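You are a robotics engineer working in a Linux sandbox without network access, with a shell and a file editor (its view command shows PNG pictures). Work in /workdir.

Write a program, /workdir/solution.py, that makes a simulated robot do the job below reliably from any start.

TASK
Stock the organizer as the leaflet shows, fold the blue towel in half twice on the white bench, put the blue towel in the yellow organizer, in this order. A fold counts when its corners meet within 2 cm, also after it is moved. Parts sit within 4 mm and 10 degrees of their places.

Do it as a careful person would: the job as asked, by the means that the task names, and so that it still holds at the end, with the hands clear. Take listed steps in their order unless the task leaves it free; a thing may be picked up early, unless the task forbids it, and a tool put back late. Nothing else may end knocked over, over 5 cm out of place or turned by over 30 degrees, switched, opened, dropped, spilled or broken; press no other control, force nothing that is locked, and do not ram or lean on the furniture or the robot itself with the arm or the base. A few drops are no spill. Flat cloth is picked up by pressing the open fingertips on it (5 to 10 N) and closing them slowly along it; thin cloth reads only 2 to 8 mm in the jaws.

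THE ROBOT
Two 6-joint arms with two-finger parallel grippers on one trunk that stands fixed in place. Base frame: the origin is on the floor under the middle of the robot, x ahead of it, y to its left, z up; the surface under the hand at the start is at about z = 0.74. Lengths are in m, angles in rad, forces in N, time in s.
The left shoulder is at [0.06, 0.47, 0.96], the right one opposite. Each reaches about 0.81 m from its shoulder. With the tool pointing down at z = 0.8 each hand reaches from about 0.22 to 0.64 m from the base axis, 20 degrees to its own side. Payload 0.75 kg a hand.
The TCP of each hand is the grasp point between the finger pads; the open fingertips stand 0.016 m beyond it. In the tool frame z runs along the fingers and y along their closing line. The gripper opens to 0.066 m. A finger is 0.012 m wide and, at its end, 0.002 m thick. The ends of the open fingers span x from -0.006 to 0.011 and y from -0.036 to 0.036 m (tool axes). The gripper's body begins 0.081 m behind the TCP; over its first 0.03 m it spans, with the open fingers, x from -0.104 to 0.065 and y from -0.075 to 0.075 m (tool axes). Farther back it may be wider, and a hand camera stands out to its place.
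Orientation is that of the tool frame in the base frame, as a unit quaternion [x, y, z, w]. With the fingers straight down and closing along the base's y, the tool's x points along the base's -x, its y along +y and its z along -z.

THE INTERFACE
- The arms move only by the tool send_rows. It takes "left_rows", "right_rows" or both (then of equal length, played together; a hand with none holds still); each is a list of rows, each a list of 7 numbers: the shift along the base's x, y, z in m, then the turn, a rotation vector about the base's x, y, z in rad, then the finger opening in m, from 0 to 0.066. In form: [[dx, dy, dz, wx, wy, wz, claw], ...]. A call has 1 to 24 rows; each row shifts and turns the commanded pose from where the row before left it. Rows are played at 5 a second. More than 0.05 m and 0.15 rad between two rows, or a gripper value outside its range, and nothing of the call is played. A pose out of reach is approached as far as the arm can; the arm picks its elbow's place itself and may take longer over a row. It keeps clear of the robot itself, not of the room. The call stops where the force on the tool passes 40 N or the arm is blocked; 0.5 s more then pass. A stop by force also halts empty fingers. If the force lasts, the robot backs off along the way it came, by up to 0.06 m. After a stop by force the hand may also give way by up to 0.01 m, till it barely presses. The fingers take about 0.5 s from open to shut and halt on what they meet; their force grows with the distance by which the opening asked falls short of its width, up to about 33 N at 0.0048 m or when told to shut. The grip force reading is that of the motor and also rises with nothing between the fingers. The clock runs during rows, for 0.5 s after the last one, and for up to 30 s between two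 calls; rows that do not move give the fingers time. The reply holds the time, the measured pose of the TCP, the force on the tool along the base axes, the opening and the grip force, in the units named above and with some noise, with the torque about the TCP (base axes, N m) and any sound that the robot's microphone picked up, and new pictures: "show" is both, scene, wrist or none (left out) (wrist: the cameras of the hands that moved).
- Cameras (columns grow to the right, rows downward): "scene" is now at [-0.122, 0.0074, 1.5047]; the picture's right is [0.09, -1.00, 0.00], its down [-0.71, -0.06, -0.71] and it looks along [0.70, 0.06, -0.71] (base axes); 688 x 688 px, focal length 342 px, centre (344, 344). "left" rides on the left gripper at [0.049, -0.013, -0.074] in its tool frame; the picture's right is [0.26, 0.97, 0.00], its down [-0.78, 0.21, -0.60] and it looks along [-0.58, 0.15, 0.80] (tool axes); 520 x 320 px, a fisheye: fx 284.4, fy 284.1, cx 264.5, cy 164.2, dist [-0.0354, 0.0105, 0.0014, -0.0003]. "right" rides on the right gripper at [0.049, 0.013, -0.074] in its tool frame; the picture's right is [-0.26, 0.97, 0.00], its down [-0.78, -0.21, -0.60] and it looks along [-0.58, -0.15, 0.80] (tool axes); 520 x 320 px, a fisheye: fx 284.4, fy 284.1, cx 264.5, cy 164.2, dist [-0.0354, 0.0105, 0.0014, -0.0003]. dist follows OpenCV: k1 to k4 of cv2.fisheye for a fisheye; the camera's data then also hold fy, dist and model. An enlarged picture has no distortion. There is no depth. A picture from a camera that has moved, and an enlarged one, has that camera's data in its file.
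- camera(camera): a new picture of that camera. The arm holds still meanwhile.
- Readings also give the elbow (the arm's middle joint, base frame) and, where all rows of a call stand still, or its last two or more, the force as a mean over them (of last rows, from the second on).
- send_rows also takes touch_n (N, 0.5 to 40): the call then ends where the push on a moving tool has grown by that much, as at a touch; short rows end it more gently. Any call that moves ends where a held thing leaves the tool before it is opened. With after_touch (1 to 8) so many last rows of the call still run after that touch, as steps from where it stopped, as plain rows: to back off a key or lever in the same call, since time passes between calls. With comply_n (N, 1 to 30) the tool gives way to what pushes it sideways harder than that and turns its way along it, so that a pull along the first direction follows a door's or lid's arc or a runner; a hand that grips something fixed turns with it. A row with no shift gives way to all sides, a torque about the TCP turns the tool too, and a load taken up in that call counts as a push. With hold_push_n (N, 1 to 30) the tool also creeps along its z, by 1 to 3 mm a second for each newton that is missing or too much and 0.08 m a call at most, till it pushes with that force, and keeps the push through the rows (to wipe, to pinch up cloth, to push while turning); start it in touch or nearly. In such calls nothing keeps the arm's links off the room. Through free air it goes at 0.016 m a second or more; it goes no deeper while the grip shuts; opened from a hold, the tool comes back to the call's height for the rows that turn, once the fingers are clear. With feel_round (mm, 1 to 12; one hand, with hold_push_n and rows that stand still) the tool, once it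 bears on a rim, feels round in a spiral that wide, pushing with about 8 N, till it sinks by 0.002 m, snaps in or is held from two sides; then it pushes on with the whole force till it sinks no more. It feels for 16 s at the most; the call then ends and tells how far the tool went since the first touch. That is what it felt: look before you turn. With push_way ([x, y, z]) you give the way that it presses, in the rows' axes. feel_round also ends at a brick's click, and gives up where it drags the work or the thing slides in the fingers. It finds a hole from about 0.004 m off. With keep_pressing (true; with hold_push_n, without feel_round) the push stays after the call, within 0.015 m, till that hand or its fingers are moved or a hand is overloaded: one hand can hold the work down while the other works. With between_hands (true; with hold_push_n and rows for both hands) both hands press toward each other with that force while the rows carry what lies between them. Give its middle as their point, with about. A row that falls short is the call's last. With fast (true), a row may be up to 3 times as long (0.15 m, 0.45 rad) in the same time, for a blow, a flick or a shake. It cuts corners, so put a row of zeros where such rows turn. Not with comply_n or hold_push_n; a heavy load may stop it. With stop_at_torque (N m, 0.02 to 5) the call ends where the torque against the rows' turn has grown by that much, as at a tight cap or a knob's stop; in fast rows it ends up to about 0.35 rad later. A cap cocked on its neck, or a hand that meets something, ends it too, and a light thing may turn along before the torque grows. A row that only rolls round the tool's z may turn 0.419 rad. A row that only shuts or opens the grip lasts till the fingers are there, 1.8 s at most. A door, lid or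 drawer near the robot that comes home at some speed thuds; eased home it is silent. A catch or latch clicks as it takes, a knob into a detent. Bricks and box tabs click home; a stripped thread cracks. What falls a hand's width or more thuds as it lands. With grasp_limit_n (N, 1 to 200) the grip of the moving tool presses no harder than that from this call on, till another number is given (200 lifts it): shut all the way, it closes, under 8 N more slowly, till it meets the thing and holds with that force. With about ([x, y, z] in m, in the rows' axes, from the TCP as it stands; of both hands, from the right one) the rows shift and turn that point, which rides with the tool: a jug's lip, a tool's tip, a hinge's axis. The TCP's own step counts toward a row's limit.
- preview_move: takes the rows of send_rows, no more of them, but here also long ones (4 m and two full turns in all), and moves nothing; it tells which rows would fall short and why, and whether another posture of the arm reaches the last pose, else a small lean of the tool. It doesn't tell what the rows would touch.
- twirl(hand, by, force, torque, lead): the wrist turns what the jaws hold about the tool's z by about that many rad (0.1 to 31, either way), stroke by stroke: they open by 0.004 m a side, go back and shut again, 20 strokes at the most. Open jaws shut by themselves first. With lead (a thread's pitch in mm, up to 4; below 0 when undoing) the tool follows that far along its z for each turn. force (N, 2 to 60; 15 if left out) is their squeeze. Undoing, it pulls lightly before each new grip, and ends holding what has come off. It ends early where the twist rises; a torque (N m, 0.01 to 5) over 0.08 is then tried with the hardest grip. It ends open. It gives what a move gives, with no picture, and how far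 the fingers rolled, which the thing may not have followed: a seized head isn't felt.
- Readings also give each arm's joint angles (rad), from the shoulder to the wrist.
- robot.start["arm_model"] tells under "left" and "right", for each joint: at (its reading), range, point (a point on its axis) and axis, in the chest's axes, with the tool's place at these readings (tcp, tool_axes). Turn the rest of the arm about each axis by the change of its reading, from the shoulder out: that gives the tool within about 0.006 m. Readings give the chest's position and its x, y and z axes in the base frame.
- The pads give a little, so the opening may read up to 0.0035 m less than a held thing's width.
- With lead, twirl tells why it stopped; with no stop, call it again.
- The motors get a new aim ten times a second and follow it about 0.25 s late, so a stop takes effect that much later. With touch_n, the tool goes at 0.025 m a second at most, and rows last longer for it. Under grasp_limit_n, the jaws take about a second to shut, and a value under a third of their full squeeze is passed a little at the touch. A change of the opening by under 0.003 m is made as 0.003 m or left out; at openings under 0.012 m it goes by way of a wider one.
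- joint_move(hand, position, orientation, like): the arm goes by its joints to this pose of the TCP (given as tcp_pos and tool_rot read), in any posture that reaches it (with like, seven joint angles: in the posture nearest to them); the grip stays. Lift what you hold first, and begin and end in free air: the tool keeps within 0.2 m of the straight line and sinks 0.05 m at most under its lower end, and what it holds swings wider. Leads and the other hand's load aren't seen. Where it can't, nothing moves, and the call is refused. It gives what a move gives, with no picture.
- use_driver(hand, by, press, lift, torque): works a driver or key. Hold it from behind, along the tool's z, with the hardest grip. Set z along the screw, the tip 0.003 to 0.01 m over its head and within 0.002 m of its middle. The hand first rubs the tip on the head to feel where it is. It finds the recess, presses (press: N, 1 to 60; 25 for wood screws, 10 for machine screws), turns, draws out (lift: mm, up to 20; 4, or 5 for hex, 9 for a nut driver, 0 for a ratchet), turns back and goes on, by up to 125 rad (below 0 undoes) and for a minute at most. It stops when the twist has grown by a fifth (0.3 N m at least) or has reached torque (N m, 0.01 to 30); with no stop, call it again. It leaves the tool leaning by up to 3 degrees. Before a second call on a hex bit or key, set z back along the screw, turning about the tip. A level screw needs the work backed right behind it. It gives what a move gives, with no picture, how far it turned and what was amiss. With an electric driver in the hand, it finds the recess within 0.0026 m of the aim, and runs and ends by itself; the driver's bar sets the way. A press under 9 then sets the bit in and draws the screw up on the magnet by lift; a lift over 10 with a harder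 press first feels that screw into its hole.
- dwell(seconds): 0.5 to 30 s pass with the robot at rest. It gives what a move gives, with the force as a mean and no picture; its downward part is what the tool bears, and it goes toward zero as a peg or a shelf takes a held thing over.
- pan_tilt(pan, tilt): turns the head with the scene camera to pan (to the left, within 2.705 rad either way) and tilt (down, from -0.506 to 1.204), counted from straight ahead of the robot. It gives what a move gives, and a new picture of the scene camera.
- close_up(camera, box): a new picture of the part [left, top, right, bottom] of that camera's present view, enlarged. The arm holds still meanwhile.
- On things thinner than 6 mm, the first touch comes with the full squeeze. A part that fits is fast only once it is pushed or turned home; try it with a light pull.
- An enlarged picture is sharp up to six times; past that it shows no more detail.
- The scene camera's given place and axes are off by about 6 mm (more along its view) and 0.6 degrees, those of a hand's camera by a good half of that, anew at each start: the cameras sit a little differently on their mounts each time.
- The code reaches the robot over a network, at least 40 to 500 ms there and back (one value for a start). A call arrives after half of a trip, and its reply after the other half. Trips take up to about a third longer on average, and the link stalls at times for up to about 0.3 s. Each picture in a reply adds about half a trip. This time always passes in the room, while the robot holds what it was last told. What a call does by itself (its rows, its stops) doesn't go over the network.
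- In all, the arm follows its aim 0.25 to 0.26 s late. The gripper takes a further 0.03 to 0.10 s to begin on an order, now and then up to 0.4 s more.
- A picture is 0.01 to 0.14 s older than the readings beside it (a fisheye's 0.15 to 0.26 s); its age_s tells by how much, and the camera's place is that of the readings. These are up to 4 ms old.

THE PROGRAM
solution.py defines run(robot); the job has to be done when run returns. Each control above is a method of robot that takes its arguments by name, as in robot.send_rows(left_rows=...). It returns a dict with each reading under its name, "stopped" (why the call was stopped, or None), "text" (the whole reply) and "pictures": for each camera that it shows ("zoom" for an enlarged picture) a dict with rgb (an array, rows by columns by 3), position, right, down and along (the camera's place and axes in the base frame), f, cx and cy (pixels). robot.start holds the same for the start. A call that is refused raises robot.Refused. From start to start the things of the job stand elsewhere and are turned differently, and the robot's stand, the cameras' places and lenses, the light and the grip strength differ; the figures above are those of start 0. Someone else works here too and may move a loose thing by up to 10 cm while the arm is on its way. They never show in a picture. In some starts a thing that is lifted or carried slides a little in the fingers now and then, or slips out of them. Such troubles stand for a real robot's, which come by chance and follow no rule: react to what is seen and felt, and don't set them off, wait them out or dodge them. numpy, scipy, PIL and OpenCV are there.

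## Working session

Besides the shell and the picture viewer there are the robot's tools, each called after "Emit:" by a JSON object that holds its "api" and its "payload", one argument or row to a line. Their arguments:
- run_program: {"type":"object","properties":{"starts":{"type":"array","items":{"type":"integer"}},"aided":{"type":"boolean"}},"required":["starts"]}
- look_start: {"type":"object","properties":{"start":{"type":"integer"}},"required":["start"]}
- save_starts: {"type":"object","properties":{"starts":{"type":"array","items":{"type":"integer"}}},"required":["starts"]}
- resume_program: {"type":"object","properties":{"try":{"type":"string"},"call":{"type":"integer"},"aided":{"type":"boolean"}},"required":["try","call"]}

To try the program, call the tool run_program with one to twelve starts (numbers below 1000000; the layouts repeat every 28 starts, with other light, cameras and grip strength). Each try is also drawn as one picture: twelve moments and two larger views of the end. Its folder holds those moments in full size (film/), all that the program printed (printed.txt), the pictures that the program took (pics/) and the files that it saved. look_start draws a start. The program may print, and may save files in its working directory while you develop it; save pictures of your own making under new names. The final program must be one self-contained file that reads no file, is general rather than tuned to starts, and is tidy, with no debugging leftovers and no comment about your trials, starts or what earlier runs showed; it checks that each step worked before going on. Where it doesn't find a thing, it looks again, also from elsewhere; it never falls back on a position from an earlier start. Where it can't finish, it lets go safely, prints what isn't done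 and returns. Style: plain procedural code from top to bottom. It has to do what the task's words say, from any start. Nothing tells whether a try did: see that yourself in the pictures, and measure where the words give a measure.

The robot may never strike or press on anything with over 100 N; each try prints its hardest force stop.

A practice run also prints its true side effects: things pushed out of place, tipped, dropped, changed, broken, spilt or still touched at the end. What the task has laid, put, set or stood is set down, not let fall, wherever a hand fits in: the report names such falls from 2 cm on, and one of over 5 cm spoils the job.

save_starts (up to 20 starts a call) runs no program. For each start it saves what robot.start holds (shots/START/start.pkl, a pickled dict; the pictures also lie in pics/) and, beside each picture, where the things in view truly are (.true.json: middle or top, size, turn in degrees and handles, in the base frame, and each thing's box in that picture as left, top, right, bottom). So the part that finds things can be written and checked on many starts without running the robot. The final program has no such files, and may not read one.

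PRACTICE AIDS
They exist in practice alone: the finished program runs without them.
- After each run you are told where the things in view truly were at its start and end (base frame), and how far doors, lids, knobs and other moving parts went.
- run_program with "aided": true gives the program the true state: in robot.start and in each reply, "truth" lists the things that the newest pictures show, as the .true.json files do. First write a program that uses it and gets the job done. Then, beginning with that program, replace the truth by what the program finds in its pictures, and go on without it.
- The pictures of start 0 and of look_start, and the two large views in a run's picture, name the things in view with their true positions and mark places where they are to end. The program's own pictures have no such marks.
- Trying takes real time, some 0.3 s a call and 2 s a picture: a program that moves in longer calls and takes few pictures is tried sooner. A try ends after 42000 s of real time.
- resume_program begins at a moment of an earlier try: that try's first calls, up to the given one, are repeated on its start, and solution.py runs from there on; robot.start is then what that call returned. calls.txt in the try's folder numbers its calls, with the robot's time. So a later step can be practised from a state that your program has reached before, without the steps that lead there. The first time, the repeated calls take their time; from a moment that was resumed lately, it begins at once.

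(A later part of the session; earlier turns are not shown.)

```bash
cd /workdir && ls dev && wc -l dev/p*.py && cat dev/p6_fold.py
```

```text
an1.py
an2.py
an3.py
an4.py
an5.py
an6.py
an7.py
an8.py
b.sh
base.py
c1.py
c2.py
c3.py
c4.py
c5.py
cal0.py
cal1.py
cloth.py
copt.py
crop.py
cz.py
e1.py
e10.py
e11.py
e12.py
e13.py
e14.py
e15.py
e16.py
e17.py
e18.py
e19.py
e2.py
e20.py
e21.py
e22.py
e3.py
e4.py
e5.py
e6.py
e7.py
e8.py
e9.py
jit.py
kin0.py
kv.py
lib.py
mock.py
mont.py
motion.py
mv.py
old
old_p5_026.py
p1_core.py
p2_see.py
p3_stock.py
p4_slide.py
p5_towel.py
p6_fold.py
pm.py
queue.json
s1.py
sc.py
sheet0.py
show.py
t1.py
t12.py
t14.py
t18.py
t22.py
t_push.py
tops.py
tx1.py
tx2.py
tx3.py
v1.py
v10.py
v11.py
v2.py
v3.py
v4.py
v5.py
v6.py
v7.py
v8.py
v9.py
wv.py
x_dev.py
x_resume.py
x_towel.py
y_grips.py
y_hem.py
y_scoop.py
   482 dev/p1_core.py
   372 dev/p2_see.py
   497 dev/p3_stock.py
   132 dev/p4_slide.py
   565 dev/p5_towel.py
   267 dev/p6_fold.py
     8 dev/pm.py
  2323 total


# ---------------------------------------------------------------- folding the towel

def full_edge(pair):
    """Which of the towel's sides lies flat between these corners, or None."""
    side = int(edge_length(pair) > 0.306)
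    square = all(abs(corner['angle'] - np.pi / 2) < 0.4 for corner in pair.values())
    return side if square and -0.024 < edge_length(pair) - SIDES[side] < 0.012 else None


def gathering(hand, corner):
    """The grip that gathers a ridge across a flat corner, its inner finger standing still. It leaves the corner flat. Or None."""
    options, opening = [], 0.052
    for skew in (0, 0.2, -0.2, 0.4, -0.4):
        way = heading(bearing(corner['inward']) + skew)
        yaw = bearing(way) + SIDE[hand] * np.pi / 2
        pose = level_tips(hand, at(corner['point'] + 0.014 * corner['inward'] + opening / 2 * way, CLOTH), yaw, most=0.6)
        if pose is not None:
            options.append((effort(hand, pose) + 2 * abs(skew), {'pose': pose, 'yaw': yaw, 'opening': opening, 'drift': opening / 2 * way}))
    return min(options, key=lambda option: option[0], default=(0, None))[1]


def straddling(hand, corner, lean=0.5):
    """The grip with a finger on either side of a corner, which takes all of its layers. Or None."""
    yaw = bearing(corner['inward'])
    pose = level_tips(hand, at(corner['point'] + 0.025 * corner['inward'], CLOTH), yaw, lean, 0.95)
    return pose and {'pose': pose, 'yaw': yaw, 'lean': lean, 'opening': OPEN, 'drift': 0.007 * corner['inward']}


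def pair_grips(pair, layers):
    """Both hands' grips for two flat corners, or None."""
    grips = {hand: gathering(hand, corner) if layers == 1 else straddling(hand, corner) for hand, corner in pair.items()}
    grips['right'] = grips['right'] or straddling('right', pair['right'], 0)
    return grips if all(grips[hand] and room_at(pair[hand]['point']) > -0.002 for hand in ARM) else None


def take_pair(robot, pair, layers):
    """Takes two flat corners. Returns for each hand its grip, with how far it holds along the edge and behind it. Or None."""
    grips, (along, ahead) = pair_grips(pair, layers), frame_of(pair)
    for hand, camera in hover(robot, grips).items():
        seen = corner_in(camera, pair[hand])
        dump(camera, 'over_' + hand[0]); log('   over', hand, seen is not None and (mm(seen - pair[hand]['point']), nearest_true(at(seen, CLOTH))))
        if seen is None or norm(seen - pair[hand]['point']) > 0.02:
            return None
        position, axes = grips[hand]['pose']
        grips[hand].update(pose=(position + at(seen - pair[hand]['point'], 0), axes), corner=seen)
    if not close_on_cloth(robot, grips, 12 if layers == 1 else 7):
        return None
    for hand, grip in grips.items():
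        grip['held'] = np.array([along, ahead]) @ (tips(hand)[:2] - grip['corner'])
        grip['drift'] = grip['drift'] @ rot_z(grip['yaw'])[:2, :2]
    log('   held', *[mm(grip['held']) for grip in grips.values()], true_gaps()); peek(robot, 'held', list(ARM))
    return grips


def places_on(lying, grips, width, layers):
    """Where the fingertips go to lay the held corners on the lying ones. With two layers, the left ones count alone."""
    frame = np.array(frame_of(lying))
    places = {hand: lying[hand]['point'] + (grips[hand]['held'] - [0, 0.007 if layers == 1 or hand == 'right' else 0]) @ frame for hand in ARM}
    way = unit(places['left'] - places['right'])
    middle = (places['left'] + places['right']) / 2 if layers == 1 else places['left'] + (0.003 - width / 2) * way
    return {hand: middle + SIDE[hand] * width / 2 * way for hand in ARM}


def fold(robot, pair, length, layers):
    """Hangs the towel from these corners, lays half of it down and brings them onto the two that lie. Tells whether it did."""
    grips = take_pair(robot, pair, layers)
    if grips is None:
        return False
    width, level = norm((tips('left') - tips('right'))[:2]) - 0.001, CLOTH + 0.004 * layers
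    y = fold_corner()[1] + edge_length(pair) / 2 + 0.01 * layers
    lying = hang_and_lay(robot, width, length - np.mean([grip['held'][1] for grip in grips.values()]), y, 0.01)
    if lying is None or abs(edge_length(lying) - edge_length(pair)) > 0.03:
        lay_rest(robot, lying)
        return False
    if layers == 2: further(robot, lying, width, y)  #dev
    places, ahead = places_on(lying, grips, width, layers), frame_of(lying)[1]
    yaws = {hand: ARM[hand]['yaw'] + bearing(ahead) for hand in ARM}
    if not lead_cloth(robot, {hand: [[*(places[hand] + more * ahead), level + z, yaws[hand]]
                                     for more, z in ((0.06, 0.07), (0.012, 0.034), (-0.003, 0.016))] for hand in ARM}):
        lay_rest(robot, lying)
        return False
    for hand in ARM:
        camera = hand_view(robot, hand)
        seen = corner_in(camera, lying[hand])
        dump(camera, 'again_' + hand[0]); log('   again', hand, seen is not None and (mm(seen - lying[hand]['point']), nearest_true(at(seen, CLOTH))))
        lying[hand]['point'] = lying[hand]['point'] if seen is None else seen
    places = places_on(lying, grips, width, layers)
    for z in (0.006, 0):
        lead_cloth(robot, {hand: [[*places[hand], level + z, yaws[hand]]] for hand in ARM}, 0.012)
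    log('   placed', *[mm(tips(h) - at(places[h], level)) for h in places], nearest_true(tips('left'))); peek(robot, 'low', list(ARM))
    if layers == 1:
        rub(robot, {hand: (min(grip['opening'] + 0.004, OPEN), -1.08 * rot_z(yaws[hand])[:2, :2] @ grip['drift'])
                    for hand, grip in grips.items()}, 7)
        leave_cloth(robot, list(ARM))
    else:
        let_go(robot, list(ARM), 0.04)
    TOWEL['middle'] = (lying['left']['point'] + lying['right']['point']) / 2 + length / 4 * ahead
    return True


def turn_to(robot, outline, front, goal, place, within=0.25):
    """Shoves the folded towel to a place, with the side that faces the heading front toward the heading goal.
    Returns its outline and that side's heading."""
    for _ in range(3):
        middle, _, _, angle = box_of(outline)
        front += wrap(4 * (angle - front)) / 4
        turn = wrap(goal - front)
        if abs(turn) < within and norm(place - middle) < 0.03:
            break
        if not any(shove(robot, middle, middle + share * (place - middle), turn) for share in (1, 0.7, 0.4, 0)):
            shove(robot, middle, place, 0)
            turn = 0
        outline, front = look_at_towel(robot), front + turn
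        log('  TURNED', true_gaps(), box_of(outline))
    return outline, front + wrap(4 * (box_of(outline)[3] - front)) / 4


def fold_again(robot, outline, length):
    """Turns the folded towel so that its open side faces left, and folds it from its near end. Tells whether it did."""
    place = fold_corner() + [length / 2 + 0.012, 0.13]
    outline, _ = turn_to(robot, outline, 0, -np.pi / 2, place)
    for _ in range(2):
        pair = near_corners(outline)
        snap('turned')
        if pair_grips(pair, 2) is not None and fold(robot, pair, length, 2):
            return True
        outline = look_at_towel(robot)
        if not is_folded(outline, 1):
            break
    return False


def square_corners(robot, outline):
    """Closes the fingers once on the pile of the four corners, which pushes their edges level."""
    corner = near_corners(outline)['left']
    grips = {'left': straddling('left', corner, 0)}
    seen = grips['left'] and corner_in(hover(robot, grips)['left'], corner)
    if seen is not None:
        grips['left']['pose'] = grips['left']['pose'][0] + at(seen - corner['point'], 0), grips['left']['pose'][1]
        press_down(robot, grips)
        rub(robot, {'left': (0, grips['left']['drift'])}, 7); peek(robot, 'squared', ['left'])
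        raise_tips(robot, ['left'], 0.006)
        let_go(robot, ['left'], 0.04)


def is_folded(outline, times):
    """Whether the outline is that of the towel folded so many times."""
    _, long, short, _ = box_of(outline)
    sizes = [SIDES / [1, 2], SIDES[::-1] / [1, 2]] if times == 1 else [SIDES[::-1] / 2]
    over = [np.array([long, short]) - size for size in sizes]
    return area_of(outline) > 0.86 * long * short and any((-0.015 < more).all() and (more < 0.02 + 0.006 * times).all() for more in over)


def open_towel(robot, outline, state):
    """Does one thing toward laying the towel flat: spreads it from two corners, drags it by one or shakes it out."""
    score, pair = best_pair(outline)
    drag = plan_drag(outline, state['drags']) if score < 0.3 * 0.75 ** len(state['drags']) else None
    state['tries'] += 1
    if (state['tries'] > 4 and score < 0.5) or state['tries'] > 7 or (drag is None and score < 0.1):
        snap('shake %.2f' % score)
        shake_out(robot, outline)
        state.update(drags=[], tries=0)
    elif drag is not None:
        snap('drag %.2f' % score, [(drag['corner']['point'], drag['end'])])
        if not drag_towel(robot, drag):
            return
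        state['drags'] = [(rot_z(drag['turn'])[:2, :2] @ way, 0.6 * weight) for way, weight in state['drags'] + [(-unit(drag['body']), 1.6)]]
    else:
        snap('pair %.2f' % score, [(pair['right']['point'], pair['left']['point'])])
        if not spread_towel(robot, pair):
            return
        state.update(drags=[], spread=True)
    TOWEL['missed'].clear()


def fold_towel(robot):
    """Opens the heap and folds the towel twice. Tells whether the folds came out right."""
    state = {'drags': [], 'tries': 0}
    for _ in range(40):
        outline = look_at_towel(robot)
        pair, spread = near_corners(outline), state.pop('spread', False)
        log('LOOK', 'area %.2f' % (area_of(outline) / SIDES.prod()), mm(edge_length(pair)), ['%.0f' % np.degrees(c['angle']) for c in pair.values()], [mm(c['straight']) for c in pair.values()], mm(pair['right']['point']), pair_grips(pair, 1) is not None)
        if (full_edge(pair) is None or area_of(outline) < (0.45 if spread else 0.7) * SIDES.prod()
                or min(min(corner['straight']) for corner in pair.values()) < 0.04 or pair_grips(pair, 1) is None):
            open_towel(robot, outline, state)
            continue
        snap('fold', [(pair['right']['point'], pair['left']['point'])])
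        width, length = np.roll(SIDES, full_edge(pair))
        if not fold(robot, pair, length, 1):
            state['spread'] = True
            continue
        outline = look_at_towel(robot)
        snap('F1'); log('FOLD1', true_gaps(), box_of(outline), is_folded(outline, 1))
        if is_folded(outline, 1) and fold_again(robot, outline, width):
            outline = look_at_towel(robot)
            snap('F2'); log('FOLD2', true_gaps(), box_of(outline), is_folded(outline, 2))
            return finish(robot, outline)  #dev
        state['tries'] = 0
    return False


# ---------------------------------------------------------------- putting the towel away

TRAY, HALF_TRAY = np.array([0.055, 0]), np.array([0.106, 0.123])


def tray_entry():
    """The heading over the tray's nearest free wall, and how far that wall is from the tray's middle."""
    walls = ((-np.pi / 2, HALF_TRAY[1]), (np.pi, HALF_TRAY[0]), (np.pi / 2, HALF_TRAY[1]))
    return min(((wrap(ORGANIZER['pose'][2] + way), half) for way, half in walls), key=lambda wall: abs(wall[0] + np.pi / 2))


def crease_grip(point, front):
    """The grip on the middle of a crease that faces a heading: one finger on the towel, one on the bench. Or None."""
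    yaw, opening = wrap(front + np.pi / 2), 0.05
    pose = level_tips('right', at(point - 0.013 * heading(front), CLOTH + 0.001), yaw)
    return pose and {'pose': rolled(pose, yaw, 0.14), 'yaw': yaw, 'opening': opening, 'drift': -opening / 2 * heading(front)}


def draw_into_tray(robot, outline, front):
    """Takes the folded towel by the crease that faces this heading and draws it over the wall into the tray."""
    middle, way, (entry, half), tray = box_of(outline)[0], heading(front), tray_entry(), on_organizer(TRAY, 0)[:2]
    depth = ((outline - middle) @ way)[np.abs(cross(way, outline - middle)) < 0.01].max()
    grips = {'right': crease_grip(middle + depth * way, front)}
    if grips['right'] is None:
        return False
    hover(robot, grips)
    if not close_on_cloth(robot, grips, 8):
        return False
    peek(robot, 'T1', ['right'])
    stations = ((-half - 0.027, 0.805), (-0.05, 0.8), (0.045, 0.78), (0.045, FLOOR + 0.008))
    lead_cloth(robot, {'right': [[*tips('right')[:2], 0.795, ARM['right']['yaw']]]
                       + [[*(tray + along * heading(entry)), z, entry + np.pi / 2] for along, z in stations]}, 0.02)
    peek(robot, 'T3', ['right'])
    rub(robot, {'right': (0.036, 0.018 * heading(entry))}, 4)
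    leave_cloth(robot, ['right'])
    TOWEL['middle'] = tray
    return True


def beyond_tray(outline):
    """How far the outline reaches over the tray's walls."""
    return (np.abs(in_organizer(outline) - TRAY) - HALF_TRAY).max()


def put_towel_in(robot):
    """Puts the folded towel, whose last crease faces away from the robot, in the tray. Tells whether it lies within the walls."""
    front, outline = 0, look_at_towel(robot)
    for _ in range(6):
        (entry, half), tray, middle = tray_entry(), on_organizer(TRAY, 0)[:2], box_of(outline)[0]
        if beyond_tray(outline) < 0.006:
            return True
        if beyond_tray(middle[None]) < -0.03:
            shove(robot, middle, tray, 0, FLOOR + 0.002)
        else:
            if organizer_gap(outline).min() > -0.02:
                place = tray - (half + 0.125) * heading(entry)
                while crease_grip(place + 0.11 * heading(entry) + [0.02, 0.02], entry) is None and place[0] > 0.4:
                    place = place - [0.01, 0]
                outline, front = turn_to(robot, outline, front, entry, place, 0.2)
                snap('staged')
            draw_into_tray(robot, outline, front + wrap(4 * (box_of(outline)[3] - front)) / 4)
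        outline = look_at_towel(robot)
        snap('T', mid=(0.52, -0.15)); log('PUT', true_gaps(), box_of(outline), mm(beyond_tray(outline)))
    return beyond_tray(outline) < 0.006
```

```bash
cd /workdir && cat dev/e22.py dev/t22.py dev/b.sh dev/queue.json; cat dev/x_resume.py
```

```text
VAR = ['']
def pop():
    Q = json.load(open('/workdir/dev/queue.json'))
    if 'mock' not in os.getcwd(): json.dump(Q[1:], open('/workdir/dev/queue.json', 'w'))
    return Q[int(os.environ.get('V', 0))]
def further(robot, lying, width, y):
    if 'far' in VAR[0]:
        x = lying['left']['point'][0]
        lead_edge(robot, [(x + 0.17, 0.08), (x + 0.215, 0.04)], width, y)
        camera = scene_zoom(robot, np.array([x + 0.06, y, CLOTH]), 0.24); dump(camera, 'half'); lying.update(near_corners(towel_outline(camera)))
        log('   further', *[mm(c['point']) for c in lying.values()], true_gaps())
def from_above(robot, outline, tag):
    middle = at(box_of(outline)[0], CLOTH); yaw = bearing(middle - SHOULDER['left']); axes = tool(yaw, -0.3)
    mount = ARM['left']['camera']; position = middle + [0, 0, 0.27] - 0.08 * at(heading(yaw), 0) - axes @ mount['pos']
    while not reaches('left', position, axes) and position[0] > 0.2:
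        position = position - 0.01 * at(heading(yaw), 0); axes = rot(-0.035 * at(heading(yaw + np.pi / 2), 0)) @ axes
    move(robot, 'left', position, axes, 0.048, grip=OPEN); dump(hand_view(robot, 'left'), tag + '_above')
def pat(robot, corner, inset, opening, across):
    yaw = bearing(corner['inward']) + np.pi / 2 * (not across)
    pose = level_tips('left', at(corner['point'] + inset * corner['inward'], CLOTH + 0.004), yaw)
    if pose is None: return log('pat out of reach')
    grips = {'left': {'pose': pose, 'yaw': yaw, 'opening': opening}}
    hover(robot, grips); press_down(robot, grips)
    rub(robot, {'left': (opening + 0.016, (0, 0))}, 7); peek(robot, 'pat', ['left']); leave_cloth(robot, ['left'])
def show(robot, tag):
    outline = look_at_towel(robot); snap(tag); log(tag, true_gaps(), box_of(outline)); return outline
def finish(robot, outline):
    from_above(robot, outline, 'F2')
    if 'pat0' in VAR[0]: pat(robot, near_corners(outline)['left'], 0.022, 0.004, True); outline = show(robot, 'PAT0')
    square_corners(robot, outline); outline = show(robot, 'SQUARED')
    if 'pat1' in VAR[0]: pat(robot, near_corners(outline)['left'], 0.018, 0.004, True); outline = show(robot, 'PAT1')
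    log('IN', put_towel_in(robot))
    return True
def run(robot):
    v = VAR[0] = pop(); resumed(robot, '026_start0/top02.pkl' if 'all' in v else '026_start0/top03.pkl'); log('VARIANT', v)
    for h in ARM: ARM[h]['camera'] = mounted(hand_view(robot, h), tcp(h))
    try:
        if 'all' in v: return fold_towel(robot)
        if fold_again(robot, look_at_towel(robot), 0.297): finish(robot, show(robot, 'F2'))
    except GiveUp as e: log('GIVEUP', e)

_run = run
def rect(x0, y0, x1, y1):
    P = np.array([(x0, y0), (x1, y0), (x1, y1), (x0, y1)])
    return np.vstack([np.linspace(a, b, int(norm(a - b) / 0.002), endpoint=False) for a, b in zip(P, np.roll(P, -1, 0))])
def run(robot):
    global look_at_towel, towel_outline, corner_in
    D = pickle.load(open('/workdir/runs/026_start0/top02.pkl', 'rb')); TOP.update(D['top'])
    import inspect
    S = {'k': 0}
    flat, once, turned, quarter, staged, done = rect(0.29, 0.01, 0.62, 0.305), rect(0.31, 0.0, 0.48, 0.3), rect(0.3, 0.05, 0.6, 0.217), rect(0.31, 0.02, 0.465, 0.19), rect(0.46, -0.06, 0.63, 0.095), rect(0.48, -0.31, 0.65, -0.16)
    def look_at_towel(robot):
        stand_aside(robot); TOWEL['camera'] = D['cam']; names = [f.function for f in inspect.stack()]; S['k'] += 1
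        if 'put_towel_in' in names: S['p'] = S.get('p', 0) + 1; return [quarter, staged, done][min(S['p'] - 1, 2)]
        if 'turn_to' in names: return turned
        if 'show' in names or S.get('f2'): return quarter
        return flat if S['k'] == 1 and 'all' in VAR[0] else once
    def towel_outline(cam):
        if 'fold_again' in [f.function for f in inspect.stack()]: S['f2'] = 1; return quarter
        return once
    corner_in = lambda cam, corner: corner['point'] + 0.002
    _run(robot)
#!/bin/bash
# b.sh expfile... : build solution.py from the parts + dev helpers + experiment
cd /workdir; cat dev/p[0-8]_*.py dev/x_*.py > solution.py; for f in "$@"; do cat dev/$f >> solution.py; done
["pat1","far pat0","all pat1"]

def resumed(robot, dumpfile):
    note(robot.start); note(robot.dwell(seconds=0.5))
    A,S,V=pickle.load(open('/workdir/cache/cal%d.pkl'%start_no(),'rb')); SCENE.update(S)
    for h in ARM: ARM[h]['error']=A[h]['error']; ARM[h]['fingers']=A[h]['fingers']; ARM[h]['grip']=min(ARM[h]['width'],OPEN)
    SCENE['picture']=note(robot.camera(camera='scene'))['pictures']['scene']
    D=pickle.load(open('/workdir/runs/'+dumpfile,'rb')); TOP.update(D['top']); ORGANIZER.update(D['org']); LEAFLET.update(D['leaf'])
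    WHITE.update(scene=white_of(SCENE['bench']), left=white_of(V['left']), right=white_of(V['right']))
    OFFS.append((D['tc'][0]-np.array(D['truth']['own_corners'])[0])[:2]); TOWEL['middle']=D['tc'].mean(0)[:2]
def peek(robot, tag, hands=(), half=0.2, at_=None):
    p = np.mean([tcp(h)[0] for h in hands], 0) - [0, 0, 0.03] if at_ is None else at_
    dump(scene_zoom(robot, p, half), tag + '_s')
    for h in hands: dump(hand_view(robot, h), tag + '_' + h[0])
    log('  ', tag, mm(tc()) if 'blue towel' in TRUTH else '', [ARM[h]['width'] for h in hands], true_gaps())
```

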